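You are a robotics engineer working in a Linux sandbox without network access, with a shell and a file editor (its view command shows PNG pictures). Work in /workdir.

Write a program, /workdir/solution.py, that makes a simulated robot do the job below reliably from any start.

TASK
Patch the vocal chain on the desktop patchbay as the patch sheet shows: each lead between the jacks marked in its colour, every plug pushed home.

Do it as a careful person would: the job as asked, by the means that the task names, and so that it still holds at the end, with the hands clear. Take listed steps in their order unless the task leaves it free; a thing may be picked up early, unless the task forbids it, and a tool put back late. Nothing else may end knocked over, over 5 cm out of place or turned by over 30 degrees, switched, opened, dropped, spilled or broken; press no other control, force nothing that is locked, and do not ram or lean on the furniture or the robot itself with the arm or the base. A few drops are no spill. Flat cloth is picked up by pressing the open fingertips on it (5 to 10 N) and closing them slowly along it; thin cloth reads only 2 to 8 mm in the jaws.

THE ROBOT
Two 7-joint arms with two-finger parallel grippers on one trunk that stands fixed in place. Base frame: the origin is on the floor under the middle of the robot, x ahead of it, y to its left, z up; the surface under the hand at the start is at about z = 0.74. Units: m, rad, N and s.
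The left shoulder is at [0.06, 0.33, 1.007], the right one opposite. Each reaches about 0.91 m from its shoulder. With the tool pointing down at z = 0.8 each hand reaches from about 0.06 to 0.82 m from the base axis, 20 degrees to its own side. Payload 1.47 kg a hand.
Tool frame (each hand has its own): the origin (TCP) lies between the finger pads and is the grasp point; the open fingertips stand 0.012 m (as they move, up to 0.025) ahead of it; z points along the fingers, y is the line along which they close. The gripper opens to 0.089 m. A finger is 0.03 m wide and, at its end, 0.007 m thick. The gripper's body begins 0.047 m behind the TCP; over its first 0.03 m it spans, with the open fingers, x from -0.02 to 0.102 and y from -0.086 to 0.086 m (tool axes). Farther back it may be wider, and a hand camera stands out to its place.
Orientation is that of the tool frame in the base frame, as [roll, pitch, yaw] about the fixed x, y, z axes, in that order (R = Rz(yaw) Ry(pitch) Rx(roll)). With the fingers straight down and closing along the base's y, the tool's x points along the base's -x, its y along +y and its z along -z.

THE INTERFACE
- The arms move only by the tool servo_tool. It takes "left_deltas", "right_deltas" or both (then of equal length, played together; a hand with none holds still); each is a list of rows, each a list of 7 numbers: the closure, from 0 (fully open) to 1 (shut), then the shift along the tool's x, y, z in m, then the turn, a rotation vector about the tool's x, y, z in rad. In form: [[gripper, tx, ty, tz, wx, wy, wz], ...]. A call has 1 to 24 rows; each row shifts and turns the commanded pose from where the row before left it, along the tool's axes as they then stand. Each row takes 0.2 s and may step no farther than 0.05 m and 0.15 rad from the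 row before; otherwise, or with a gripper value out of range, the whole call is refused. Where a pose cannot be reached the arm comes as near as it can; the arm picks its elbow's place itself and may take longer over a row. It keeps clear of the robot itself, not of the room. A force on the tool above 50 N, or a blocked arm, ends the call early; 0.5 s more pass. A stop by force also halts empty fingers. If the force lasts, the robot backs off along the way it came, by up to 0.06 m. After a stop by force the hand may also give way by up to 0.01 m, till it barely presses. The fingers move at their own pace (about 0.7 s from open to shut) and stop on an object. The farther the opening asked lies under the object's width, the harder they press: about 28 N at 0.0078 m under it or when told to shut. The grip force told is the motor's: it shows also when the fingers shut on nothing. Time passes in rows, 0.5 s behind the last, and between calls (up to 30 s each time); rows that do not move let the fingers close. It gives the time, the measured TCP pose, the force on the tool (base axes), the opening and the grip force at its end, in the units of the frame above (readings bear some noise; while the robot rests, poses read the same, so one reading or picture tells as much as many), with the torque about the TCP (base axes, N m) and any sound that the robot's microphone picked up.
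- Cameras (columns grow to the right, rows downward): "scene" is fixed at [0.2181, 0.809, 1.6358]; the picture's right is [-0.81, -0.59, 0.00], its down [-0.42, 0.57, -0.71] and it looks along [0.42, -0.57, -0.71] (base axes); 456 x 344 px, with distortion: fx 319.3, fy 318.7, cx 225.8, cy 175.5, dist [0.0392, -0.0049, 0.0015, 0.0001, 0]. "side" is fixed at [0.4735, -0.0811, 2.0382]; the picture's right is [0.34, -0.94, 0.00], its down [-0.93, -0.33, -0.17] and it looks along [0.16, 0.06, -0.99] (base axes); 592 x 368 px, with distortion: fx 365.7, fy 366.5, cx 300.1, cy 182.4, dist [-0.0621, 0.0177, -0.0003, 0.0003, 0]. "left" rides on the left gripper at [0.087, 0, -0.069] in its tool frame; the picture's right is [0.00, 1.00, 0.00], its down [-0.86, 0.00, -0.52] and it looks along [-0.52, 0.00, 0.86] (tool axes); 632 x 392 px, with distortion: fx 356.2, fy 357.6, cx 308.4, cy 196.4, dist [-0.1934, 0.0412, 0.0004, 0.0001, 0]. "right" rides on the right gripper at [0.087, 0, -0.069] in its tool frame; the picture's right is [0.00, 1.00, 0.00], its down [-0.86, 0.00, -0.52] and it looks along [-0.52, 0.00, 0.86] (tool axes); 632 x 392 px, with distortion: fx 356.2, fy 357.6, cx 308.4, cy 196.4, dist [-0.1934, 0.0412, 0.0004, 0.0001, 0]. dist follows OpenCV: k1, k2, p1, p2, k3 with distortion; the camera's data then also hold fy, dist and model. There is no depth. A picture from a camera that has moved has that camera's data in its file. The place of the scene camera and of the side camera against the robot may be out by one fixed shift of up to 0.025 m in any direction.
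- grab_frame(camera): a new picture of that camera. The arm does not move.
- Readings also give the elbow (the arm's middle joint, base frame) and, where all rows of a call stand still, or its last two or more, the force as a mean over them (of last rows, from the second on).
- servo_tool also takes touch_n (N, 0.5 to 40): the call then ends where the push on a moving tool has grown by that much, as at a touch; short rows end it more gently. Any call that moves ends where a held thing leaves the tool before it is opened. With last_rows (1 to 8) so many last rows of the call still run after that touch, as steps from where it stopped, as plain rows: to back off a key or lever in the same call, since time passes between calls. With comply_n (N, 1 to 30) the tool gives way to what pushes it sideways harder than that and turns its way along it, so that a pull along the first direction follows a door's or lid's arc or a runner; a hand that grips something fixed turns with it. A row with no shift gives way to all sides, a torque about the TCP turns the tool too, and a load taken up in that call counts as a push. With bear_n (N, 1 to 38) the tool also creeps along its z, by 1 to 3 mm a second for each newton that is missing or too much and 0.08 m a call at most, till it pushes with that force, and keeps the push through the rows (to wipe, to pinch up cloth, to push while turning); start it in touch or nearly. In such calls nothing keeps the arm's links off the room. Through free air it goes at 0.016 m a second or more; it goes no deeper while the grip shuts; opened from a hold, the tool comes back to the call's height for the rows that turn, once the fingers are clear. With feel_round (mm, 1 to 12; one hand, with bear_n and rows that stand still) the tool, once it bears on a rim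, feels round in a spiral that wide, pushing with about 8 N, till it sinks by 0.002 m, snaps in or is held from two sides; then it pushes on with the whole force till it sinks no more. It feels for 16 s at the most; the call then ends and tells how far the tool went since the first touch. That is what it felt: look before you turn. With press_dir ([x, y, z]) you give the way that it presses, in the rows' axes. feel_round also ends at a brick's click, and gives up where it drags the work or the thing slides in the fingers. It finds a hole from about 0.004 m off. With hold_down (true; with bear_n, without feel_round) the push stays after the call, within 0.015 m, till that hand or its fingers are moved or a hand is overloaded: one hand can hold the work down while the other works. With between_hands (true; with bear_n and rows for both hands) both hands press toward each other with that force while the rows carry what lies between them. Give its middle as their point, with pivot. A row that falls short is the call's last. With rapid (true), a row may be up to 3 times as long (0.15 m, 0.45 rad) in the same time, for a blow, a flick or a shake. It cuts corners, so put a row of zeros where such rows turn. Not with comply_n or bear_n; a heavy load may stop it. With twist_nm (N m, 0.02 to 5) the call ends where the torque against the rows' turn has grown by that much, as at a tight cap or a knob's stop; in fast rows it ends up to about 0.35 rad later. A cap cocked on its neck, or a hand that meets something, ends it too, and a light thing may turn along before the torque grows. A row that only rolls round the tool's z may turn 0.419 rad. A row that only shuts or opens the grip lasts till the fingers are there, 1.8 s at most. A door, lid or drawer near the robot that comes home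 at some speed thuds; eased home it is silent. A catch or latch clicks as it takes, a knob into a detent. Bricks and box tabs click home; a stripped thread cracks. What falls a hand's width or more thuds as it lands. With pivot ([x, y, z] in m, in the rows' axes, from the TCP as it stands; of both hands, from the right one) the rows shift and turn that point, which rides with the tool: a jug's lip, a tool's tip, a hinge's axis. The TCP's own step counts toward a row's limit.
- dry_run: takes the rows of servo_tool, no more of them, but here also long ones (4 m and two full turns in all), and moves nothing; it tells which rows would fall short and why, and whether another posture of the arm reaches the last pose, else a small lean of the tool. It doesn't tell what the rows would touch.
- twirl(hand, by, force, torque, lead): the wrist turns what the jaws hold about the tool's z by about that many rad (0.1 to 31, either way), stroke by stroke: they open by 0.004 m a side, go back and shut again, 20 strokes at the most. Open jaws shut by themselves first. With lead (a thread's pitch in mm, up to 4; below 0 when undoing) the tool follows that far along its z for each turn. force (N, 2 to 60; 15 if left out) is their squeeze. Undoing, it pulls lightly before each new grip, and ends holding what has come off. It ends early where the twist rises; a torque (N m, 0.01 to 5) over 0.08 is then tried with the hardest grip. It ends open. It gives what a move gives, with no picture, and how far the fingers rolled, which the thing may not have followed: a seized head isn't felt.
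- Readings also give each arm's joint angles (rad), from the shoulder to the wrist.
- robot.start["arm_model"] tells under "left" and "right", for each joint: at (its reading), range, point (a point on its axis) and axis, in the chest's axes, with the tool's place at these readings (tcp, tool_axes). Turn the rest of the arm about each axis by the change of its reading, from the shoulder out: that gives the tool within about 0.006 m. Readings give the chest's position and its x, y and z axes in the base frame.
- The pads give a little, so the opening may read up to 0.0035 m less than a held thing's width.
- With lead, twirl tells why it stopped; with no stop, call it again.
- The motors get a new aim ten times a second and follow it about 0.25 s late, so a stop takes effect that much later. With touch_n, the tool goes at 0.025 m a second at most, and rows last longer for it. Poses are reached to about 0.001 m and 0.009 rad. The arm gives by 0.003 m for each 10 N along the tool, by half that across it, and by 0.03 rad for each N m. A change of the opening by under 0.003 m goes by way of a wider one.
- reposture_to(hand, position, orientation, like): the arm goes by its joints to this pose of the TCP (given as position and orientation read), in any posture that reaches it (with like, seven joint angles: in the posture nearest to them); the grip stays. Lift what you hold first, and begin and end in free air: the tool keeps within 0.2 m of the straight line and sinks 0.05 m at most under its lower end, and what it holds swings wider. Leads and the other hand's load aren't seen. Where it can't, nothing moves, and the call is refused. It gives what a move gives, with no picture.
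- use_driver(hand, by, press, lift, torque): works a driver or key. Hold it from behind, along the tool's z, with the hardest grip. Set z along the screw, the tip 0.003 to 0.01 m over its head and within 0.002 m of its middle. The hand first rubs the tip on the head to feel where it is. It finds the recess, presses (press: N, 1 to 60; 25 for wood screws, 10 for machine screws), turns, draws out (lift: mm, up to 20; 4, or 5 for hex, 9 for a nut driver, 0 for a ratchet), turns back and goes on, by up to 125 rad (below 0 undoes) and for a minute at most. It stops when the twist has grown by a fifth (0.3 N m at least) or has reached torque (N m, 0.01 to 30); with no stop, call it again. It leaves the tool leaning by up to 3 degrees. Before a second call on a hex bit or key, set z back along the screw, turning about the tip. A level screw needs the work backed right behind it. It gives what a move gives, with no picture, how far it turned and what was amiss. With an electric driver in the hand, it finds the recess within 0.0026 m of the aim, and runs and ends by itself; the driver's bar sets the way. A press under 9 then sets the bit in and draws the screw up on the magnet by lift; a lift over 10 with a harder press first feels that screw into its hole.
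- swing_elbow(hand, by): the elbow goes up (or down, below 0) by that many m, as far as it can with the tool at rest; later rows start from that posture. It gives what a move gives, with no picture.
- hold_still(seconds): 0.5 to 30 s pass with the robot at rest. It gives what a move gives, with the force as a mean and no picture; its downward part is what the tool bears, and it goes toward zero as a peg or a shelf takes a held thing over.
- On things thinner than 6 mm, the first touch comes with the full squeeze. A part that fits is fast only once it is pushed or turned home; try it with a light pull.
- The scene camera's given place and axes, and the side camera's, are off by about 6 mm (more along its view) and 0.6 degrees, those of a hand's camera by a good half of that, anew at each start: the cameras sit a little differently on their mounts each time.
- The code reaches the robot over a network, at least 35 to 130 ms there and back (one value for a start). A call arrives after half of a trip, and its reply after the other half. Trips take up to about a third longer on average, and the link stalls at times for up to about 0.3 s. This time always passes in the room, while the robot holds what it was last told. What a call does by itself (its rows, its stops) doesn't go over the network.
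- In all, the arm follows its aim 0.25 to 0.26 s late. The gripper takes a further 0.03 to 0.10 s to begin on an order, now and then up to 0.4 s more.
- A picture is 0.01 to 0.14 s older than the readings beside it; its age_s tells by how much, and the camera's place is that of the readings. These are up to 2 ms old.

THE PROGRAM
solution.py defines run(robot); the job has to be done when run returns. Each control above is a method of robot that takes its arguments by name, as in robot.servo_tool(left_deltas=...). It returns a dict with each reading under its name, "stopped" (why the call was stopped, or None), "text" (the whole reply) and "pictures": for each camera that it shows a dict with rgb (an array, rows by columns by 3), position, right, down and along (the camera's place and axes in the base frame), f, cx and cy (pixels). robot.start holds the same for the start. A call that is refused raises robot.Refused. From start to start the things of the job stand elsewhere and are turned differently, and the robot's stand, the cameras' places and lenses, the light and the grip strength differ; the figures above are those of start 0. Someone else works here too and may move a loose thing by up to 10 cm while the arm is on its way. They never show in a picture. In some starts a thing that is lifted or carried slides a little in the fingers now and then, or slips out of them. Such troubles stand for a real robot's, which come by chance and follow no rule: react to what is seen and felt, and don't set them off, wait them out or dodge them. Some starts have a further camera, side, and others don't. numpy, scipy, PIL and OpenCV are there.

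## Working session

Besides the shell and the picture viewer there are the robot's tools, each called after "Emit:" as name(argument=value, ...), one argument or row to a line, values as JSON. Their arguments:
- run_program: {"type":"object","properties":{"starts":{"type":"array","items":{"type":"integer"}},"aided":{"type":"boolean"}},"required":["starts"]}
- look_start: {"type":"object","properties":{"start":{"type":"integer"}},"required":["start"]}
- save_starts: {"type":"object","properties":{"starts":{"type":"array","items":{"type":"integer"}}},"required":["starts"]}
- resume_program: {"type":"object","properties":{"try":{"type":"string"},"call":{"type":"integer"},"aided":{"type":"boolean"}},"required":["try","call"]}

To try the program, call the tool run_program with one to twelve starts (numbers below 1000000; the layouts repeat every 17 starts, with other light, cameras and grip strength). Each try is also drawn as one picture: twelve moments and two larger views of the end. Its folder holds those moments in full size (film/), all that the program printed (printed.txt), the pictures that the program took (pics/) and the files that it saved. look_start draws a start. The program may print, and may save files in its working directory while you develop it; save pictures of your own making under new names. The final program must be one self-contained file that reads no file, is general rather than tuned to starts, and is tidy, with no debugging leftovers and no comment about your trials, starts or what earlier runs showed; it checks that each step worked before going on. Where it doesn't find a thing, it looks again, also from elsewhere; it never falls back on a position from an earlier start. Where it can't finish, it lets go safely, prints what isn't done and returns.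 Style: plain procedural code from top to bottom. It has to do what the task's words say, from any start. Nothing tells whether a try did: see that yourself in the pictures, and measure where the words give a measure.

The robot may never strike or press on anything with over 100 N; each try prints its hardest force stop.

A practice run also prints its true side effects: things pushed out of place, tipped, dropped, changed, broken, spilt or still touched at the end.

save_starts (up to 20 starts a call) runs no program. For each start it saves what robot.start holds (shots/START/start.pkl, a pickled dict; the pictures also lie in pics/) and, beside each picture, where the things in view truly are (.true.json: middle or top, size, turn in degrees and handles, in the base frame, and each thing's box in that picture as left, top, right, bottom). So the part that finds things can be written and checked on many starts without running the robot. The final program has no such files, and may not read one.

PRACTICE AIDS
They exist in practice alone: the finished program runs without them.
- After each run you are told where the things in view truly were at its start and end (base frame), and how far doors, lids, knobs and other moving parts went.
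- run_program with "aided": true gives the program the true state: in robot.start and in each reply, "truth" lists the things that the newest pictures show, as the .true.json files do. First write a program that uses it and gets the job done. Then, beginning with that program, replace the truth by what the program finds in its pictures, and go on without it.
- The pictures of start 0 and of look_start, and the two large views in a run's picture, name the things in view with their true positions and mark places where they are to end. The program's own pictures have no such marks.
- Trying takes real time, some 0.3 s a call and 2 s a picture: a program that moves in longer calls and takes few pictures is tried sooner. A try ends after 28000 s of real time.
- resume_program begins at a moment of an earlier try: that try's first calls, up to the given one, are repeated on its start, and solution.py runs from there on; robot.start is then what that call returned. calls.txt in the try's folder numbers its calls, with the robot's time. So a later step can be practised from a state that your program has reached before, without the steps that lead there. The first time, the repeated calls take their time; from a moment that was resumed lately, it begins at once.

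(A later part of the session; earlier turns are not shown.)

Emit:
run_program(
  starts=[0,5,7,9,10,14,16,13],
  aided=true,
)

```text
start 0: the program ran to its end; ended at 42 s after 31 calls; force stops 0; side effects: none; picture: runs/007_start0/film.png
truly, at the start (base frame, m): green patch lead middle [0.732, 0.588, 0.747]; green patch plug middle [0.615, 0.632, 0.751], turned -101.0 degrees; green patch plug middle [0.607, 0.592, 0.751], turned -101.0 degrees; red patch lead middle [0.716, 0.508, 0.747]; red patch plug middle [0.599, 0.552, 0.751], turned -101.0 degrees; red patch plug middle [0.591, 0.511, 0.751], turned -101.0 degrees; purple patch lead middle [0.754, -0.513, 0.747]; purple patch plug middle [0.656, -0.436, 0.751], turned -118.0 degrees; purple patch plug middle [0.637, -0.472, 0.751], turned -119.0 degrees; yellow patch lead middle [0.715, -0.585, 0.747]; yellow patch plug middle [0.617, -0.508, 0.751], turned -118.0 degrees; yellow patch plug middle [0.598, -0.544, 0.751], turned -119.0 degrees; desktop patchbay middle [0.545, 0.02, 0.767], turned -76.0 degrees
truly, at the end (base frame, m): green patch lead middle [0.732, 0.588, 0.747]; green patch plug middle [0.615, 0.632, 0.751], turned -101.0 degrees; green patch plug middle [0.607, 0.592, 0.751], turned -101.0 degrees; red patch lead middle [0.716, 0.508, 0.747]; red patch plug middle [0.599, 0.552, 0.751], turned -101.0 degrees; red patch plug middle [0.591, 0.511, 0.751], turned -101.0 degrees; purple patch lead middle [0.754, -0.513, 0.747]; purple patch plug middle [0.656, -0.436, 0.751], turned -118.0 degrees; purple patch plug middle [0.637, -0.472, 0.751], turned -119.0 degrees; yellow patch lead middle [0.715, -0.585, 0.747]; yellow patch plug middle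 [0.617, -0.508, 0.751], turned -118.0 degrees; yellow patch plug middle [0.598, -0.544, 0.751], turned -119.0 degrees; grey lead tray middle [0.687, 0.555, 0.744], turned -101.0 degrees; beige lead tray middle [0.703, -0.531, 0.744], turned -119.0 degrees
05 F [0.4, 0.6, 0.9] w 0.0888 q [1.007, -0.709, -0.909, 2.114, -0.538, 1.524, -2.351]
left t 3.7 at [0.5149 0.0208 1.0484] err [-0.4  0.8 -0.4] rot 0.011 F [0.0, -0.9, 0.2] w 0.089 q [0.955, -0.098, -0.23, 2.124, -0.756, 0.707, -1.932]
left t 5.2 at [0.4648 0.0192 0.907 ] err [ 1.2 -0.8 -2.6] rot 0.011 F [0.3, -0.5, -0.7] w 0.089 q [0.939, 0.052, -0.225, 2.258, -0.396, 0.592, -2.128]
left t 7.1 at [0.5285 0.0094 0.9544] err [ 0.8 -0.6  0.9] rot 0.006 F [0.4, 0.3, -1.1] w 0.089 q [0.757, 0.419, -0.276, 1.531, 0.274, 1.307, -2.204]
left t 9.9 at [0.5446 0.1606 0.9369] err [-0.4 -0.9  1.9] rot 0.008 F [-0.3, 0.3, 0.3] w 0.089 q [0.232, 0.298, -0.339, 2.059, 1.258, 1.396, -2.335]
left t 14.1 at [0.4775 0.0329 0.9163] err [ 1.8  0.7 -0.4] rot 0.007 F [-0.1, 0.7, 0.2] w 0.089 q [2.311, 0.932, -1.501, 2.414, 1.499, 0.298, -0.433]
goto left 18.1 [-0.37 -0.   -0.    2.24  0.16  0.37 -0.24] 0.0 -> [-0.26, -0.005, -0.11, 2.244, 0.157, 0.365, -0.239] [0.5828, 0.5305, 0.976] None
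left t 19.7 at [0.5987 0.5096 0.8538] err [ 0.5  0.  -0.5] rot 0.005 F [1.7, -0.3, 0.2] w 0.089 q [-0.344, 0.401, 0.01, 1.871, 0.054, 0.799, -0.565]
goto left 21.4 [-0.25 -0.37 -0.    2.17 -0.    1.34 -0.77] 0.0 -> [-0.237, -0.372, -0.005, 2.175, -0.003, 1.335, -0.77] [0.4194, 0.4202, 1.0495] None
right t 24.5 at [0.5145 0.0195 1.0482] err [-0.8 -0.5 -0.6] rot 0.007 F [-0.3, -0.5, 1.4] w 0.0888 q [1.309, -0.012, -0.522, 2.032, -0.761, 0.733, -1.876]
right t 25.9 at [0.4638 0.0194 0.9096] err [ 0.2 -0.6 -0. ] rot 0.003 F [-0.8, 0.4, -0.9] w 0.0888 q [1.232, 0.141, -0.463, 2.149, -0.312, 0.637, -2.126]
right t 27.9 at [0.5265 0.032  0.9536] err [-1.2  2.   0.1] rot 0.01 F [-0.2, -0.6, -0.7] w 0.0888 q [0.929, 0.531, -0.45, 1.398, 0.38, 1.37, -2.201]
right t 30.7 at [ 0.5417 -0.1227  0.9325] err [-3.3 -1.2 -2.5] rot 0.009 F [-1.1, 1.9, -0.2] w 0.0888 q [0.466, 0.311, -0.497, 2.089, 1.365, 1.37, -2.342]
right t 34.6 at [0.4767 0.0068 0.9184] err [ 1.  -1.   1.7] rot 0.006 F [0.2, -0.7, 0.0] w 0.0888 q [2.292, 0.99, -1.473, 2.334, 1.388, 0.335, -0.262]
goto right 38.4 [-0.37 -0.   -0.    2.24  0.15  0.37 -0.24] 0.0 -> [-0.209, -0.003, -0.162, 2.241, 0.169, 0.372, -0.253] [0.5827, -0.53, 0.9756] None
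right t 40.2 at [ 0.6647 -0.4371  0.8565] err [2.2 2.3 2.2] rot 0.008 F [1.0, -0.7, -1.1] w 0.0888 q [-0.073, 0.536, -0.11, 1.66, 0.028, 0.864, 0.305]
goto right 42.2 [-0.24 -0.37  0.    2.17 -0.    1.34 -0.77] 0.0 -> [-0.225, -0.372, -0.016, 2.175, -0.005, 1.337, -0.763] [0.4194, -0.4196, 1.0495] None

start 5: the program ran to its end; ended at 42 s after 31 calls; force stops 0; side effects: none; picture: runs/007_start5/film.png
truly, at the start (base frame, m): green patch lead middle [0.795, 0.563, 0.747]; green patch plug middle [0.67, 0.563, 0.751], turned -81.0 degrees; green patch plug middle [0.676, 0.523, 0.751], turned -81.0 degrees; red patch lead middle [0.808, 0.482, 0.747]; red patch plug middle [0.683, 0.482, 0.751], turned -81.0 degrees; red patch plug middle [0.69, 0.442, 0.751], turned -81.0 degrees; purple patch lead middle [0.738, -0.505, 0.747]; purple patch plug middle [0.617, -0.474, 0.751], turned -95.0 degrees; purple patch plug middle [0.614, -0.515, 0.751], turned -95.0 degrees; yellow patch lead middle [0.731, -0.587, 0.747]; yellow patch plug middle [0.61, -0.556, 0.751], turned -95.0 degrees; yellow patch plug middle [0.607, -0.596, 0.751], turned -95.0 degrees; desktop patchbay middle [0.565, 0.024, 0.767], turned -93.0 degrees
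truly, at the end (base frame, m): green patch lead middle [0.795, 0.563, 0.747]; green patch plug middle [0.67, 0.563, 0.751], turned -81.0 degrees; green patch plug middle [0.676, 0.523, 0.751], turned -81.0 degrees; red patch lead middle [0.808, 0.482, 0.747]; red patch plug middle [0.683, 0.482, 0.751], turned -81.0 degrees; red patch plug middle [0.69, 0.442, 0.751], turned -81.0 degrees; purple patch lead middle [0.738, -0.505, 0.747]; purple patch plug middle [0.617, -0.474, 0.751], turned -95.0 degrees; purple patch plug middle [0.614, -0.515, 0.751], turned -95.0 degrees; yellow patch lead middle [0.731, -0.587, 0.747]; yellow patch plug middle [0.61, -0.556, 0.751], turned -95.0 degrees; yellow patch plug middle [0.607, -0.596, 0.751], turned -95.0 degrees; beige lead tray middle [0.698, -0.543, 0.744], turned -95.0 degrees
0.3, 0.4] w 0.0887 q [1.019, -0.738, -0.911, 2.129, -0.559, 1.524, -2.339]
left t 3.7 at [0.514  0.0225 1.0503] err [-1.3 -1.5  1.5] rot 0.006 F [0.4, 0.3, -0.3] w 0.0887 q [0.84, -0.106, -0.12, 2.133, -0.738, 0.698, -1.946]
left t 5.3 at [0.4858 0.0247 0.9085] err [ 2.2  0.7 -1.1] rot 0.01 F [-0.4, 0.2, 0.5] w 0.0887 q [0.806, 0.086, -0.133, 2.215, -0.374, 0.588, -2.182]
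left t 7.1 at [0.5472 0.0137 0.9523] err [-0.5 -0.3 -1.2] rot 0.009 F [1.3, -0.2, 0.1] w 0.0887 q [0.646, 0.475, -0.169, 1.44, 0.229, 1.34, -2.19]
left t 10.0 at [0.5654 0.1664 0.9361] err [0.4 0.9 1.1] rot 0.007 F [0.7, -0.5, -0.5] w 0.0887 q [0.094, 0.349, -0.202, 1.984, 1.241, 1.384, -2.325]
left t 14.2 at [0.4957 0.0344 0.9168] err [-0.  -1.8  0.1] rot 0.006 F [-0.6, -0.6, -0.2] w 0.0887 q [2.217, 0.798, -1.438, 2.374, 1.426, 0.202, -0.454]
goto left 18.0 [-0.37 -0.   -0.    2.24  0.16  0.37 -0.24] 0.0 -> [-0.213, -0.005, -0.157, 2.239, 0.148, 0.374, -0.229] [0.5827, 0.5302, 0.9766] None
left t 19.8 at [0.697  0.4422 0.8536] err [-0.3 -0.9 -0.7] rot 0.009 F [-0.5, -0.1, -1.1] w 0.0887 q [-0.112, 0.648, -0.084, 1.487, 0.072, 0.923, -0.068]
goto left 21.9 [-0.25 -0.37 -0.    2.17  0.    1.34 -0.77] 0.0 -> [-0.229, -0.368, -0.014, 2.168, -0.005, 1.34, -0.759] [0.4199, 0.4199, 1.0502] None
right t 24.8 at [0.513  0.0249 1.0468] err [-2.3  0.9 -2. ] rot 0.013 F [-0.5, 0.7, -0.4] w 0.0887 q [1.309, 0.009, -0.513, 2.009, -0.731, 0.749, -1.885]
right t 26.3 at [0.4865 0.0249 0.9113] err [2.9 0.9 1.7] rot 0.009 F [-0.8, -0.2, -0.9] w 0.0887 q [1.274, 0.211, -0.538, 2.079, -0.229, 0.632, -2.217]
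right t 28.3 at [0.5494 0.0317 0.9528] err [ 1.7 -2.3 -0.7] rot 0.002 F [-0.3, 0.2, 0.3] w 0.0887 q [0.869, 0.6, -0.429, 1.292, 0.394, 1.403, -2.208]
right t 31.2 at [ 0.5637 -0.1176  0.9353] err [-1.3 -0.1  0.3] rot 0.005 F [0.6, -0.6, 0.4] w 0.0887 q [0.408, 0.363, -0.436, 1.998, 1.36, 1.374, -2.307]
right t 34.3 at [0.4961 0.0088 0.9164] err [ 0.4 -3.  -0.3] rot 0.006 F [0.4, -0.2, 0.0] w 0.0887 q [1.731, 0.56, -1.04, 1.852, 3.079, -0.358, -2.342]
goto right 38.4 [-0.37 -0.   -0.    2.24  0.16  0.37 -0.24] 0.0 -> [-0.243, -0.005, -0.127, 2.244, 0.155, 0.367, -0.237] [0.5823, -0.5303, 0.9755] None
right t 39.9 at [ 0.6241 -0.4756  0.855 ] err [-0.2 -1.   0.7] rot 0.006 F [0.3, -0.7, 0.6] w 0.0887 q [-0.178, 0.438, -0.087, 1.817, 0.065, 0.805, -0.208]
goto right 41.7 [-0.25 -0.37 -0.    2.17 -0.    1.34 -0.77] 0.0 -> [-0.229, -0.368, -0.012, 2.168, -0.007, 1.339, -0.761] [0.4202, -0.4199, 1.0502] None

start 7: the program ran to its end; ended at 43 s after 31 calls; force stops 0; side effects: none; picture: runs/007_start7/film.png
truly, at the start (base frame, m): green patch lead middle [0.734, 0.564, 0.747]; green patch plug middle [0.621, 0.618, 0.751], turned -106.0 degrees; green patch plug middle [0.61, 0.579, 0.751], turned -106.0 degrees; red patch lead middle [0.711, 0.485, 0.747]; red patch plug middle [0.598, 0.539, 0.751], turned -106.0 degrees; red patch plug middle [0.587, 0.5, 0.751], turned -106.0 degrees; purple patch lead middle [0.817, -0.445, 0.747]; purple patch plug middle [0.693, -0.436, 0.751], turned -85.0 degrees; purple patch plug middle [0.696, -0.477, 0.751], turned -85.0 degrees; yellow patch lead middle [0.824, -0.527, 0.747]; yellow patch plug middle [0.7, -0.518, 0.751], turned -85.0 degrees; yellow patch plug middle [0.703, -0.558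, 0.751], turned -85.0 degrees; desktop patchbay middle [0.588, 0.025, 0.767], turned -83.0 degrees
truly, at the end (base frame, m): green patch lead middle [0.734, 0.564, 0.747]; green patch plug middle [0.621, 0.618, 0.751], turned -106.0 degrees; green patch plug middle [0.61, 0.579, 0.751], turned -106.0 degrees; red patch lead middle [0.711, 0.485, 0.747]; red patch plug middle [0.598, 0.539, 0.751], turned -106.0 degrees; red patch plug middle [0.587, 0.5, 0.751], turned -106.0 degrees; purple patch lead middle [0.817, -0.445, 0.747]; purple patch plug middle [0.693, -0.436, 0.751], turned -85.0 degrees; purple patch plug middle [0.696, -0.477, 0.751], turned -85.0 degrees; yellow patch lead middle [0.824, -0.527, 0.747]; yellow patch plug middle [0.7, -0.518, 0.751], turned -85.0 degrees; yellow patch plug middle [0.703, -0.558, 0.751], turned -85.0 degrees; grey lead tray middle [0.686, 0.535, 0.744], turned -106.0 degrees
, -1.1, -0.3] w 0.0888 q [0.735, -0.562, -0.763, 2.152, -0.377, 1.429, -2.513]
left t 3.9 at [0.5137 0.0257 1.0498] err [-1.6  0.7  1. ] rot 0.004 F [-0.8, -0.4, 0.5] w 0.0887 q [0.956, -0.117, -0.237, 2.143, -0.764, 0.695, -1.93]
left t 5.5 at [0.5083 0.0252 0.9103] err [1.7 0.2 0.7] rot 0.004 F [-0.5, 0.8, 1.8] w 0.0887 q [0.894, 0.14, -0.248, 2.147, -0.316, 0.599, -2.25]
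left t 7.5 at [0.57   0.0128 0.951 ] err [-0.7 -2.2 -2.5] rot 0.011 F [0.3, -0.4, -1.1] w 0.0887 q [0.677, 0.562, -0.251, 1.318, 0.276, 1.389, -2.234]
left t 10.5 at [0.5879 0.1668 0.9363] err [-0.1  0.3  1.3] rot 0.008 F [0.6, 0.2, -0.4] w 0.0887 q [0.157, 0.419, -0.281, 1.89, 1.267, 1.422, -2.297]
left t 14.4 at [0.5195 0.0377 0.917 ] err [0.8 0.5 0.3] rot 0.004 F [0.7, -0.1, 0.8] w 0.0887 q [1.562, 0.386, -0.778, 2.026, 2.314, -0.311, -1.674]
goto left 17.8 [-0.37 -0.   -0.    2.24  0.15  0.37 -0.24] 0.0 -> [-0.162, -0.003, -0.209, 2.238, 0.159, 0.379, -0.241] [0.5824, 0.5303, 0.9766] None
left t 19.6 at [0.5938 0.4973 0.8554] err [-0.3 -0.7  1.1] rot 0.006 F [-0.2, -0.1, 0.4] w 0.0887 q [-0.171, 0.375, -0.161, 1.911, 0.147, 0.787, -0.698]
goto left 21.4 [-0.24 -0.37  0.    2.17  0.    1.34 -0.77] 0.0 -> [-0.227, -0.374, -0.016, 2.173, -0.003, 1.335, -0.764] [0.4195, 0.4199, 1.0499] None
right t 24.8 at [0.516  0.0247 1.0468] err [ 0.7 -0.3 -2. ] rot 0.007 F [-0.6, -0.2, -1.0] w 0.0888 q [0.958, 0.009, -0.168, 2.011, -0.747, 0.738, -1.888]
right t 26.2 at [0.506  0.0261 0.9102] err [-0.6  1.1  0.6] rot 0.003 F [-0.6, 0.3, -0.6] w 0.0888 q [0.929, 0.239, -0.206, 2.009, -0.3, 0.66, -2.189]
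right t 28.2 at [0.5716 0.0336 0.9519] err [ 0.9 -1.4 -1.6] rot 0.004 F [0.5, 0.1, 0.6] w 0.0888 q [0.649, 0.654, -0.141, 1.162, 0.239, 1.417, -2.131]
right t 31.0 at [ 0.5883 -0.1158  0.9359] err [0.3 0.7 0.9] rot 0.003 F [0.0, 0.4, 0.2] w 0.0888 q [0.131, 0.407, -0.126, 1.901, 1.286, 1.306, -2.258]
right t 34.2 at [0.5183 0.0139 0.9174] err [-0.4  1.1  0.7] rot 0.003 F [-0.4, 0.1, 0.3] w 0.0888 q [1.611, 0.581, -0.956, 1.772, 3.081, -0.368, -2.367]
goto right 38.3 [-0.37 -0.   -0.    2.24  0.15  0.37 -0.24] 0.0 -> [-0.215, -0.003, -0.155, 2.243, 0.159, 0.365, -0.241] [0.5831, -0.5302, 0.976] None
right t 40.7 at [ 0.6995 -0.4363  0.8532] err [-0.8 -0.9 -1.1] rot 0.005 F [-0.2, 0.2, 0.1] w 0.0888 q [-0.122, 0.656, -0.063, 1.468, 0.075, 0.937, -0.304]
goto right 43.5 [-0.25 -0.37 -0.    2.17 -0.    1.34 -0.77] 0.0 -> [-0.23, -0.365, -0.01, 2.164, -0.005, 1.342, -0.759] [0.4207, -0.4195, 1.0505] None

start 9: the program ran to its end; ended at 43 s after 31 calls; force stops 0; side effects: none; picture: runs/007_start9/film.png
truly, at the start (base frame, m): green patch lead middle [0.788, 0.57, 0.747]; green patch plug middle [0.669, 0.61, 0.751], turned -99.0 degrees; green patch plug middle [0.663, 0.57, 0.751], turned -99.0 degrees; red patch lead middle [0.774, 0.489, 0.747]; red patch plug middle [0.656, 0.529, 0.751], turned -99.0 degrees; red patch plug middle [0.649, 0.489, 0.751], turned -99.0 degrees; purple patch lead middle [0.797, -0.536, 0.747]; purple patch plug middle [0.681, -0.489, 0.751], turned -102.0 degrees; purple patch plug middle [0.673, -0.53, 0.751], turned -102.0 degrees; yellow patch lead middle [0.779, -0.616, 0.747]; yellow patch plug middle [0.664, -0.57, 0.751], turned -102.0 degrees; yellow patch plug middle [0.655, -0.61, 0.751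], turned -102.0 degrees; desktop patchbay middle [0.641, -0.076, 0.767], turned -104.0 degrees
truly, at the end (base frame, m): green patch lead middle [0.788, 0.57, 0.747]; green patch plug middle [0.669, 0.61, 0.751], turned -99.0 degrees; green patch plug middle [0.663, 0.57, 0.751], turned -99.0 degrees; red patch lead middle [0.774, 0.489, 0.747]; red patch plug middle [0.656, 0.529, 0.751], turned -99.0 degrees; red patch plug middle [0.649, 0.489, 0.751], turned -99.0 degrees; purple patch lead middle [0.797, -0.536, 0.747]; purple patch plug middle [0.681, -0.489, 0.751], turned -102.0 degrees; purple patch plug middle [0.673, -0.53, 0.751], turned -102.0 degrees; yellow patch lead middle [0.779, -0.616, 0.747]; yellow patch plug middle [0.664, -0.57, 0.751], turned -102.0 degrees; yellow patch plug middle [0.655, -0.61, 0.751], turned -102.0 degrees
[1.038, -0.757, -0.913, 2.129, -0.578, 1.543, -2.314]
left t 4.5 at [ 0.5137 -0.0766  1.0516] err [-1.6 -0.6  2.8] rot 0.0 F [-0.1, 0.1, 2.2] w 0.0887 q [1.068, 0.131, -0.208, 1.848, -0.705, 0.808, -1.864]
left t 6.2 at [ 0.562  -0.0749  0.9066] err [ 2.4  1.1 -3. ] rot 0.001 F [0.4, 0.8, -0.7] w 0.0887 q [0.871, 0.473, -0.157, 1.682, -0.239, 0.745, -2.244]
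left t 8.1 at [ 0.6098 -0.0827  0.9436] err [-13.9   3.3  -9.9] rot 0.129 F [0.3, -0.7, 0.4] w 0.0887 q [0.627, 1.091, -0.047, 0.422, 0.115, 1.67, -2.098]
left t 11.6 at [0.6397 0.0661 0.9357] err [-1.3  0.6  0.7] rot 0.004 F [0.9, 0.8, 0.3] w 0.0887 q [-0.297, 0.625, 0.534, 1.682, 1.021, 1.023, -2.07]
left t 14.8 at [ 0.5722 -0.0647  0.9177] err [ 0.5 -0.9  1. ] rot 0.002 F [-0.3, -0.1, 0.4] w 0.0887 q [1.189, 0.705, -0.466, 1.384, 2.731, -0.532, -2.103]
goto left 18.5 [-0.37 -0.   -0.    2.24  0.15  0.37 -0.24] 0.0 -> [-0.251, -0.007, -0.12, 2.244, 0.155, 0.365, -0.241] [0.5825, 0.5301, 0.9763] None
left t 20.2 at [0.6581 0.4875 0.856 ] err [ 1.8 -0.4  1.7] rot 0.003 F [-0.1, -0.4, 0.5] w 0.0887 q [-0.213, 0.553, -0.066, 1.63, 0.089, 0.883, -0.476]
goto left 22.3 [-0.24 -0.37  0.    2.17  0.    1.34 -0.77] 0.0 -> [-0.195, -0.367, -0.04, 2.166, -0.014, 1.344, -0.75] [0.42, 0.4197, 1.0502] None
right t 25.4 at [ 0.516  -0.079   1.0487] err [ 0.7 -3.  -0.1] rot 0.01 F [0.1, 0.3, -0.4] w 0.0888 q [1.293, -0.274, -0.635, 2.248, -0.909, 0.712, -1.915]
right t 26.9 at [ 0.5588 -0.076   0.9099] err [-0.8 -0.   0.3] rot 0.009 F [-0.8, -0.7, 0.4] w 0.0888 q [1.246, 0.243, -0.757, 2.105, -0.031, 0.557, -2.59]
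right t 28.8 at [ 0.6249 -0.0662  0.9544] err [ 1.2 -0.2  0.9] rot 0.004 F [-0.6, -0.2, 0.6] w 0.0888 q [0.719, 0.733, -0.576, 1.112, 0.497, 1.527, -2.428]
right t 31.7 at [ 0.6423 -0.2162  0.9358] err [1.3 1.3 0.8] rot 0.005 F [-0.2, 0.5, -0.2] w 0.0888 q [0.173, 0.646, -0.466, 1.59, 1.318, 1.63, -2.264]
right t 34.9 at [ 0.5711 -0.089   0.9164] err [-0.6 -0.8 -0.3] rot 0.003 F [0.0, -0.1, -0.7] w 0.0888 q [1.271, 0.379, -0.73, 1.923, 2.733, -0.237, -2.279]
goto right 39.3 [-0.37 -0.   -0.    2.24  0.16  0.37 -0.24] 0.0 -> [-0.171, -0.003, -0.199, 2.238, 0.161, 0.372, -0.241] [0.5832, -0.53, 0.9763] None
right t 41.2 at [ 0.6881 -0.4905  0.8523] err [-0.1  0.  -2. ] rot 0.008 F [0.0, 0.1, 1.1] w 0.0888 q [-0.138, 0.663, -0.148, 1.468, 0.113, 0.935, -0.108]
goto right 43.2 [-0.25 -0.37 -0.    2.17  0.    1.34 -0.77] 0.0 -> [-0.23, -0.368, -0.012, 2.169, -0.002, 1.337, -0.766] [0.4203, -0.4197, 1.0497] None

start 10: the program ran to its end; ended at 41 s after 31 calls; force stops 0; side effects: none; picture: runs/007_start10/film.png
truly, at the start (base frame, m): green patch lead middle [0.717, 0.584, 0.747]; green patch plug middle [0.593, 0.57, 0.751], turned -74.0 degrees; green patch plug middle [0.604, 0.531, 0.751], turned -74.0 degrees; red patch lead middle [0.74, 0.504, 0.747]; red patch plug middle [0.615, 0.491, 0.751], turned -74.0 degrees; red patch plug middle [0.626, 0.452, 0.751], turned -74.0 degrees; purple patch lead middle [0.767, -0.542, 0.747]; purple patch plug middle [0.645, -0.515, 0.751], turned -93.0 degrees; purple patch plug middle [0.643, -0.556, 0.751], turned -93.0 degrees; yellow patch lead middle [0.763, -0.623, 0.747]; yellow patch plug middle [0.641, -0.597, 0.751], turned -93.0 degrees; yellow patch plug middle [0.64,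 -0.638, 0.751], turned -93.0 degrees; desktop patchbay middle [0.577, 0.036, 0.767], turned -68.0 degrees
truly, at the end (base frame, m): green patch lead middle [0.717, 0.584, 0.747]; green patch plug middle [0.593, 0.57, 0.751], turned -74.0 degrees; green patch plug middle [0.604, 0.531, 0.751], turned -74.0 degrees; red patch lead middle [0.74, 0.504, 0.747]; red patch plug middle [0.615, 0.491, 0.751], turned -74.0 degrees; red patch plug middle [0.626, 0.452, 0.751], turned -74.0 degrees; purple patch lead middle [0.767, -0.542, 0.747]; purple patch plug middle [0.645, -0.515, 0.751], turned -93.0 degrees; purple patch plug middle [0.643, -0.556, 0.751], turned -93.0 degrees; yellow patch lead middle [0.763, -0.623, 0.747]; yellow patch plug middle [0.641, -0.597, 0.751], turned -93.0 degrees; yellow patch plug middle [0.64, -0.638, 0.751], turned -93.0 degrees; grey lead tray middle [0.692, 0.534, 0.744], turned -74.0 degrees
 0.006 F [-0.5, 0.4, -0.1] w 0.0891 q [1.026, -0.745, -0.916, 2.128, -0.564, 1.532, -2.33]
left t 3.5 at [0.5151 0.0366 1.0494] err [-0.2  0.6  0.6] rot 0.006 F [0.6, 0.3, -1.1] w 0.089 q [0.955, -0.134, -0.253, 2.161, -0.764, 0.693, -1.948]
left t 5.1 at [0.4971 0.0355 0.9097] err [ 1.5 -0.5  0.1] rot 0.007 F [-0.5, 0.6, -0.4] w 0.089 q [0.922, 0.096, -0.278, 2.204, -0.34, 0.586, -2.232]
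left t 6.9 at [0.5582 0.0253 0.9529] err [-1.5 -0.7 -0.6] rot 0.008 F [-0.7, -0.3, -0.7] w 0.089 q [0.717, 0.497, -0.305, 1.419, 0.3, 1.36, -2.264]
left t 9.9 at [0.5774 0.1798 0.9358] err [0.4 2.3 0.8] rot 0.007 F [0.2, -0.9, 0.1] w 0.089 q [0.161, 0.396, -0.312, 1.925, 1.251, 1.443, -2.325]
left t 13.9 at [0.5067 0.0457 0.9163] err [-1.  -2.5 -0.4] rot 0.003 F [-0.1, 0.0, 0.6] w 0.089 q [2.166, 0.761, -1.412, 2.361, 1.473, 0.173, -0.545]
goto left 17.5 [-0.37 -0.   -0.    2.24  0.16  0.37 -0.24] 0.0 -> [-0.258, -0.005, -0.113, 2.241, 0.168, 0.37, -0.251] [0.5824, 0.5305, 0.9762] None
left t 19.7 at [0.6335 0.4569 0.8543] err [0.4 2.9 0. ] rot 0.004 F [-0.3, 0.0, 0.2] w 0.089 q [-0.243, 0.45, 0.031, 1.799, -0.026, 0.806, 0.084]
goto left 21.4 [-0.24 -0.37  0.    2.17 -0.    1.34 -0.77] 0.0 -> [-0.223, -0.37, -0.024, 2.169, -0.003, 1.339, -0.764] [0.4194, 0.4212, 1.0505] None
right t 24.4 at [0.5169 0.0368 1.046 ] err [ 1.6  0.8 -2.8] rot 0.006 F [-1.0, 0.1, 0.9] w 0.0891 q [1.365, 0.051, -0.567, 1.972, -0.709, 0.745, -1.895]
right t 26.0 at [0.4942 0.035  0.9094] err [-1.4 -1.  -0.2] rot 0.004 F [0.3, -0.2, 0.5] w 0.0891 q [1.279, 0.262, -0.546, 2.025, -0.173, 0.644, -2.246]
right t 27.9 at [0.5589 0.0472 0.9556] err [-0.8  1.2  2.1] rot 0.012 F [0.3, -0.1, -0.3] w 0.0891 q [0.852, 0.668, -0.417, 1.169, 0.403, 1.447, -2.194]
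right t 31.0 at [ 0.576  -0.1076  0.9359] err [-1.  -2.1  0.9] rot 0.011 F [0.1, 0.0, -0.8] w 0.0891 q [0.394, 0.394, -0.405, 1.953, 1.375, 1.363, -2.286]
right t 33.8 at [0.5071 0.025  0.9145] err [-0.6  1.2 -2.2] rot 0.003 F [0.7, 0.4, 0.9] w 0.0891 q [1.653, 0.602, -0.97, 1.77, 3.081, -0.379, -2.334]
goto right 37.8 [-0.37 -0.   -0.    2.24  0.16  0.37 -0.24] 0.0 -> [-0.223, -0.003, -0.148, 2.239, 0.161, 0.375, -0.241] [0.5825, -0.5308, 0.9762] None
right t 39.2 at [ 0.6542 -0.5135  0.8548] err [1.9 1.9 0.5] rot 0.009 F [-0.1, -0.5, 0.3] w 0.0891 q [-0.209, 0.564, -0.115, 1.618, 0.103, 0.88, -0.321]
goto right 41.1 [-0.25 -0.37 -0.    2.17 -0.    1.34 -0.77] 0.0 -> [-0.227, -0.37, -0.016, 2.169, -0.003, 1.339, -0.761] [0.4201, -0.42, 1.0507] None

start 14: the program ran to its end; ended at 44 s after 31 calls; force stops 0; side effects: none; picture: runs/007_start14/film.png
truly, at the start (base frame, m): green patch lead middle [0.668, 0.571, 0.747]; green patch plug middle [0.545, 0.595, 0.751], turned -92.0 degrees; green patch plug middle [0.544, 0.554, 0.751], turned -92.0 degrees; red patch lead middle [0.665, 0.488, 0.747]; red patch plug middle [0.542, 0.513, 0.751], turned -92.0 degrees; red patch plug middle [0.541, 0.472, 0.751], turned -92.0 degrees; purple patch lead middle [0.765, -0.46, 0.747]; purple patch plug middle [0.641, -0.443, 0.751], turned -88.0 degrees; purple patch plug middle [0.643, -0.484, 0.751], turned -88.0 degrees; yellow patch lead middle [0.768, -0.542, 0.747]; yellow patch plug middle [0.644, -0.525, 0.751], turned -88.0 degrees; yellow patch plug middle [0.646, -0.566, 0.751], turned -88.0 degrees; desktop patchbay middle [0.575, -0.013, 0.767], turned -113.0 degrees
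truly, at the end (base frame, m): green patch lead middle [0.668, 0.571, 0.747]; green patch plug middle [0.545, 0.595, 0.751], turned -92.0 degrees; green patch plug middle [0.544, 0.554, 0.751], turned -92.0 degrees; red patch lead middle [0.665, 0.488, 0.747]; red patch plug middle [0.542, 0.513, 0.751], turned -92.0 degrees; red patch plug middle [0.541, 0.472, 0.751], turned -92.0 degrees; purple patch lead middle [0.765, -0.46, 0.747]; purple patch plug middle [0.641, -0.443, 0.751], turned -88.0 degrees; purple patch plug middle [0.643, -0.484, 0.751], turned -88.0 degrees; yellow patch lead middle [0.768, -0.542, 0.747]; yellow patch plug middle [0.644, -0.525, 0.751], turned -88.0 degrees; yellow patch plug middle [0.646, -0.566, 0.751], turned -88.0 degrees; grey lead tray middle [0.629, 0.531, 0.744], turned -92.0 degrees; beige lead tray middle [0.729, -0.502, 0.744], turned -88.0 degrees
1, -0.737, -0.913, 2.129, -0.557, 1.529, -2.335]
left t 3.9 at [ 0.5161 -0.0115  1.0478] err [ 0.8  1.5 -1. ] rot 0.006 F [0.0, -0.2, 0.4] w 0.0887 q [1.016, -0.021, -0.244, 2.042, -0.742, 0.731, -1.904]
left t 5.3 at [ 0.4941 -0.0138  0.9094] err [ 0.5 -0.8 -0.2] rot 0.007 F [-0.2, 0.2, 1.2] w 0.0887 q [0.932, 0.183, -0.208, 2.086, -0.335, 0.634, -2.162]
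left t 7.3 at [ 0.5569 -0.0243  0.9544] err [-0.8 -1.3  0.9] rot 0.006 F [0.4, 0.1, -0.9] w 0.0887 q [0.698, 0.583, -0.204, 1.272, 0.272, 1.393, -2.159]
left t 10.3 at [0.5756 0.1295 0.9355] err [0.6 1.  0.5] rot 0.009 F [0.0, -0.4, -0.2] w 0.0887 q [0.204, 0.375, -0.237, 1.951, 1.297, 1.344, -2.297]
left t 14.4 at [ 0.5058 -0.0013  0.917 ] err [ 0.1 -0.5  0.3] rot 0.006 F [0.9, 0.6, -0.2] w 0.0887 q [2.155, 0.866, -1.391, 2.278, 1.333, 0.25, -0.307]
goto left 18.1 [-0.37 -0.   -0.    2.24  0.15  0.37 -0.24] 0.0 -> [-0.234, -0.003, -0.136, 2.244, 0.154, 0.365, -0.234] [0.5826, 0.5303, 0.9756] None
left t 20.6 at [0.5482 0.4709 0.8555] err [-0.1 -0.8  1.2] rot 0.008 F [-0.7, -0.2, 0.0] w 0.0887 q [-0.194, 0.222, -0.099, 2.131, 0.084, 0.716, -0.391]
goto left 22.1 [-0.24 -0.37  0.    2.17  0.    1.34 -0.77] 0.0 -> [-0.223, -0.37, -0.017, 2.168, -0.005, 1.34, -0.764] [0.4199, 0.42, 1.0513] None
right t 25.8 at [ 0.5169 -0.0134  1.0485] err [ 1.6 -0.4 -0.3] rot 0.005 F [-0.4, 0.0, -0.3] w 0.0888 q [1.319, -0.093, -0.572, 2.103, -0.808, 0.726, -1.888]
right t 27.9 at [ 0.4927 -0.0128  0.9111] err [-0.9  0.2  1.5] rot 0.008 F [0.0, -0.1, 0.0] w 0.0888 q [1.234, 0.141, -0.557, 2.164, -0.262, 0.593, -2.251]
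right t 29.8 at [ 0.5569 -0.0017  0.9528] err [-0.8  1.3 -0.7] rot 0.007 F [-1.1, 0.5, 0.3] w 0.0888 q [0.892, 0.574, -0.518, 1.351, 0.417, 1.405, -2.288]
right t 32.6 at [ 0.575  -0.1554  0.9359] err [ 0.  -0.9  0.9] rot 0.008 F [-0.6, 0.4, -0.3] w 0.0888 q [0.391, 0.412, -0.52, 1.946, 1.34, 1.468, -2.325]
right t 35.8 at [ 0.5052 -0.0259  0.9169] err [-0.5 -0.7  0.2] rot 0.004 F [-0.1, 0.6, -0.6] w 0.0888 q [1.744, 0.496, -1.101, 1.946, 3.081, -0.295, -2.412]
goto right 40.1 [-0.37 -0.   -0.    2.24  0.16  0.37 -0.24] 0.0 -> [-0.161, -0.003, -0.211, 2.239, 0.154, 0.374, -0.237] [0.5826, -0.5303, 0.9762] None
right t 41.8 at [ 0.6462 -0.4422  0.8536] err [-2.1  0.5 -0.7] rot 0.003 F [-1.4, -0.2, -0.5] w 0.0888 q [-0.089, 0.485, -0.122, 1.751, 0.103, 0.827, -0.3]
goto right 43.8 [-0.25 -0.37 -0.    2.17 -0.    1.34 -0.77] 0.0 -> [-0.23, -0.37, -0.012, 2.169, -0.005, 1.339, -0.768] [0.4201, -0.42, 1.0504] None

start 16: the program ran to its end; ended at 41 s after 31 calls; force stops 0; side effects: none; picture: runs/007_start16/film.png
truly, at the start (base frame, m): green patch lead middle [0.811, 0.544, 0.747]; green patch plug middle [0.687, 0.532, 0.751], turned -75.0 degrees; green patch plug middle [0.697, 0.492, 0.751], turned -75.0 degrees; red patch lead middle [0.832, 0.464, 0.747]; red patch plug middle [0.708, 0.452, 0.751], turned -75.0 degrees; red patch plug middle [0.718, 0.413, 0.751], turned -75.0 degrees; purple patch lead middle [0.726, -0.546, 0.747]; purple patch plug middle [0.603, -0.566, 0.751], turned -71.0 degrees; purple patch plug middle [0.616, -0.604, 0.751], turned -71.0 degrees; yellow patch lead middle [0.752, -0.623, 0.747]; yellow patch plug middle [0.629, -0.643, 0.751], turned -71.0 degrees; yellow patch plug middle [0.642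, -0.682, 0.751], turned -71.0 degrees; desktop patchbay middle [0.572, -0.097, 0.767], turned -98.0 degrees; patch sheet middle [0.815, -0.081, 0.873], turned -92.0 degrees
truly, at the end (base frame, m): green patch lead middle [0.811, 0.544, 0.747]; green patch plug middle [0.687, 0.532, 0.751], turned -75.0 degrees; green patch plug middle [0.697, 0.492, 0.751], turned -75.0 degrees; red patch lead middle [0.832, 0.464, 0.747]; red patch plug middle [0.708, 0.452, 0.751], turned -75.0 degrees; red patch plug middle [0.718, 0.413, 0.751], turned -75.0 degrees; purple patch lead middle [0.726, -0.546, 0.747]; purple patch plug middle [0.603, -0.566, 0.751], turned -71.0 degrees; purple patch plug middle [0.616, -0.604, 0.751], turned -71.0 degrees; yellow patch lead middle [0.752, -0.623, 0.747]; yellow patch plug middle [0.629, -0.643, 0.751], turned -71.0 degrees; yellow patch plug middle [0.642, -0.682, 0.751], turned -71.0 degrees
 q [-2.03, 0.831, 2.203, 2.126, -0.641, 1.583, -2.267]
left t 3.8 at [ 0.5156 -0.0988  1.0499] err [ 0.3 -1.8  1.1] rot 0.002 F [0.4, 0.1, 0.0] w 0.0888 q [0.991, 0.192, -0.099, 1.772, -0.714, 0.841, -1.847]
left t 5.2 at [ 0.4889 -0.0954  0.9084] err [-1.7  1.6 -1.2] rot 0.004 F [-0.3, 0.1, 0.4] w 0.0888 q [0.911, 0.354, -0.065, 1.836, -0.353, 0.75, -2.053]
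left t 7.1 at [ 0.5552 -0.1091  0.9548] err [ 0.5 -2.1  1.3] rot 0.008 F [-0.5, 0.5, -0.2] w 0.0888 q [0.656, 0.836, 0.017, 0.848, 0.154, 1.527, -1.967]
left t 10.0 at [0.571  0.0452 0.934 ] err [-1.   0.7 -1. ] rot 0.009 F [0.2, 0.3, -0.1] w 0.0888 q [0.049, 0.38, 0.147, 1.953, 1.318, 1.112, -2.243]
left t 13.2 at [ 0.5026 -0.0841  0.9143] err [-0.1  0.7 -2.4] rot 0.006 F [0.5, -0.4, -0.3] w 0.0888 q [1.567, 0.726, -0.852, 1.527, 3.081, -0.511, -2.251]
goto left 17.4 [-0.37 -0.   -0.    2.24  0.15  0.37 -0.24] 0.0 -> [-0.276, -0.003, -0.094, 2.238, 0.155, 0.375, -0.241] [0.5827, 0.5303, 0.9761] None
left t 19.4 at [0.7261 0.4192 0.8534] err [ 1.   4.3 -0.9] rot 0.005 F [-0.7, -1.0, 0.0] w 0.0888 q [-0.164, 0.742, 0.047, 1.326, -0.049, 0.988, 0.161]
goto left 21.5 [-0.24 -0.37  0.    2.17  0.    1.34 -0.77] 0.0 -> [-0.218, -0.37, -0.023, 2.171, -0.007, 1.339, -0.759] [0.4199, 0.4197, 1.0502] None
right t 23.9 at [ 0.5162 -0.0922  1.0502] err [0.9 4.8 1.4] rot 0.008 F [-0.1, -0.1, -0.4] w 0.089 q [-1.689, 0.351, 2.36, 2.255, -0.988, 0.778, -1.895]
right t 25.5 at [ 0.492  -0.1015  0.9098] err [ 1.4 -4.5  0.2] rot 0.007 F [0.1, 0.5, 0.9] w 0.089 q [-1.456, 0.087, 1.988, 2.354, -0.49, 0.56, -2.236]
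right t 27.4 at [ 0.5552 -0.0847  0.9515] err [ 0.5  2.3 -2. ] rot 0.008 F [-0.1, 0.2, 0.0] w 0.089 q [-2.021, -0.552, 2.203, 1.555, 0.559, 1.415, -2.534]
right t 30.3 at [ 0.5702 -0.2389  0.9379] err [-1.8 -0.4  2.9] rot 0.004 F [0.1, -0.1, -0.3] w 0.089 q [-2.674, -0.555, 2.279, 1.878, 1.354, 1.765, -2.412]
right t 34.0 at [ 0.5032 -0.1078  0.9157] err [ 0.5  1.4 -1. ] rot 0.008 F [-0.5, -0.6, -0.1] w 0.089 q [-0.92, -0.918, 1.564, 2.475, 1.749, 0.379, -0.815]
goto right 36.8 [-0.37 -0.   -0.    2.24  0.16  0.37 -0.24] 0.0 -> [-0.471, -0.002, 0.099, 2.238, 0.168, 0.372, -0.253] [0.5834, -0.5306, 0.9761] None
right t 38.7 at [ 0.6086 -0.5623  0.8564] err [-1.3  1.3  2.1] rot 0.003 F [-0.6, 0.1, 0.3] w 0.089 q [-0.415, 0.489, -0.003, 1.726, 0.077, 0.866, -0.796]
goto right 40.5 [-0.25 -0.37 -0.    2.17  0.    1.34 -0.77] 0.0 -> [-0.241, -0.372, -0.005, 2.171, 0.002, 1.339, -0.77] [0.4192, -0.4198, 1.0504] None

start 13: the program ran to its end; ended at 43 s after 31 calls; force stops 0; side effects: none; picture: runs/007_start13/film.png
truly, at the start (base frame, m): green patch lead middle [0.684, 0.595, 0.747]; green patch plug middle [0.57, 0.647, 0.751], turned -105.0 degrees; green patch plug middle [0.56, 0.608, 0.751], turned -105.0 degrees; red patch lead middle [0.662, 0.515, 0.747]; red patch plug middle [0.549, 0.568, 0.751], turned -105.0 degrees; red patch plug middle [0.538, 0.529, 0.751], turned -105.0 degrees; purple patch lead middle [0.796, -0.432, 0.747]; purple patch plug middle [0.676, -0.465, 0.751], turned -65.0 degrees; purple patch plug middle [0.693, -0.502, 0.751], turned -65.0 degrees; yellow patch lead middle [0.83, -0.506, 0.747]; yellow patch plug middle [0.711, -0.54, 0.751], turned -65.0 degrees; yellow patch plug middle [0.728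, -0.577, 0.751], turned -65.0 degrees; desktop patchbay middle [0.56, 0.039, 0.767], turned -87.0 degrees
truly, at the end (base frame, m): green patch lead middle [0.684, 0.595, 0.747]; green patch plug middle [0.57, 0.647, 0.751], turned -105.0 degrees; green patch plug middle [0.56, 0.608, 0.751], turned -105.0 degrees; red patch lead middle [0.662, 0.515, 0.747]; red patch plug middle [0.549, 0.568, 0.751], turned -105.0 degrees; red patch plug middle [0.538, 0.529, 0.751], turned -105.0 degrees; purple patch lead middle [0.796, -0.432, 0.747]; purple patch plug middle [0.676, -0.465, 0.751], turned -65.0 degrees; purple patch plug middle [0.693, -0.502, 0.751], turned -65.0 degrees; yellow patch lead middle [0.83, -0.506, 0.747]; yellow patch plug middle [0.711, -0.54, 0.751], turned -65.0 degrees; yellow patch plug middle [0.728, -0.577, 0.751], turned -65.0 degrees; grey lead tray middle [0.637, 0.565, 0.744], turned -105.0 degrees
0.3, 1.1, -0.1] w 0.0888 q [1.03, -0.752, -0.909, 2.136, -0.567, 1.534, -2.323]
left t 3.6 at [0.5171 0.0392 1.0487] err [ 1.8  0.2 -0.1] rot 0.004 F [-0.2, -0.1, 0.5] w 0.0888 q [0.634, -0.134, 0.04, 2.175, -0.707, 0.651, -1.99]
left t 5.1 at [0.477  0.039  0.9103] err [-1.6  0.   0.7] rot 0.005 F [-0.8, -0.3, 1.3] w 0.0888 q [0.641, 0.037, 0.024, 2.265, -0.393, 0.592, -2.178]
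left t 7.0 at [0.543  0.029  0.9531] err [ 0.3 -0.  -0.4] rot 0.005 F [0.3, 0.5, -0.2] w 0.0888 q [0.49, 0.424, 0.01, 1.508, 0.148, 1.307, -2.166]
left t 9.8 at [0.56   0.1802 0.935 ] err [ 0.  -0.3 -0. ] rot 0.002 F [-0.6, -0.8, -0.2] w 0.0888 q [-0.017, 0.337, -0.112, 1.997, 1.197, 1.381, -2.327]
left t 13.9 at [0.4907 0.0514 0.916 ] err [-0.   0.2 -0.7] rot 0.004 F [0.6, 0.7, 0.1] w 0.0888 q [2.251, 0.792, -1.468, 2.416, 1.501, 0.199, -0.543]
goto left 17.7 [-0.37 -0.   -0.    2.24  0.15  0.37 -0.24] 0.0 -> [-0.206, -0.005, -0.166, 2.241, 0.154, 0.372, -0.241] [0.5825, 0.53, 0.9769] None
left t 19.5 at [0.5452 0.5276 0.8543] err [0.1 0.5 0. ] rot 0.007 F [-0.1, 0.6, 0.7] w 0.0888 q [-0.244, 0.276, -0.168, 2.061, 0.147, 0.742, -0.763]
goto left 21.0 [-0.25 -0.37 -0.    2.17 -0.    1.34 -0.77] 0.0 -> [-0.222, -0.368, -0.023, 2.168, -0.003, 1.339, -0.764] [0.4202, 0.4204, 1.0504] None
right t 24.8 at [0.516  0.0364 1.0521] err [ 0.7 -2.6  3.3] rot 0.005 F [0.4, -0.3, -1.4] w 0.0888 q [1.372, 0.037, -0.571, 1.972, -0.709, 0.749, -1.902]
right t 27.1 at [0.4768 0.0409 0.9072] err [-1.8  1.9 -2.4] rot 0.002 F [-0.9, -0.1, -0.3] w 0.0888 q [1.306, 0.237, -0.536, 2.056, -0.213, 0.646, -2.189]
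right t 29.1 at [0.5426 0.0465 0.9525] err [-0.1 -2.5 -1. ] rot 0.004 F [0.4, 0.2, 0.3] w 0.0888 q [0.89, 0.609, -0.426, 1.278, 0.396, 1.401, -2.182]
right t 32.0 at [ 0.5615 -0.102   0.9374] err [1.5 0.5 2.4] rot 0.002 F [-0.4, 0.5, -0.5] w 0.0888 q [0.433, 0.356, -0.426, 2.002, 1.375, 1.351, -2.3]
right t 35.1 at [0.4905 0.0257 0.9148] err [-0.2 -1.1 -1.9] rot 0.008 F [0.7, 0.3, -0.8] w 0.0888 q [1.73, 0.597, -1.016, 1.806, 3.081, -0.387, -2.309]
goto right 39.1 [-0.37 -0.   -0.    2.24  0.15  0.37 -0.24] 0.0 -> [-0.171, -0.003, -0.201, 2.236, 0.166, 0.375, -0.248] [0.5831, -0.5307, 0.9768] None
right t 41.1 at [ 0.683  -0.4614  0.8525] err [ 0.3  0.5 -1.8] rot 0.007 F [-0.3, 0.4, 0.3] w 0.0888 q [-0.152, 0.628, -0.091, 1.513, 0.124, 0.937, -0.731]
goto right 43.0 [-0.24 -0.37  0.    2.17  0.    1.34 -0.77] 0.0 -> [-0.218, -0.37, -0.023, 2.169, -0.009, 1.34, -0.756] [0.4197, -0.4198, 1.0507] None
```

```bash
cd /workdir; python3 - <<'E'
import pickle,cv2,numpy as np
ims=[]
for s,idx in [(5,[0,1,2,3]),(7,[4,5,6,7]),(9,[7,8,12,13]),(10,[0,7,12,13])]:
    L=pickle.load(open(f'runs/007_start{s}/log.pkl','rb'))
    ims.append(np.hstack([cv2.resize(L[i]['cam']['rgb'][:,:,::-1],None,fx=0.62,fy=0.62,interpolation=cv2.INTER_AREA) for i in idx]))
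cv2.imwrite('tmp/g.png',np.vstack(ims))
E
```

```text
(no output)
```

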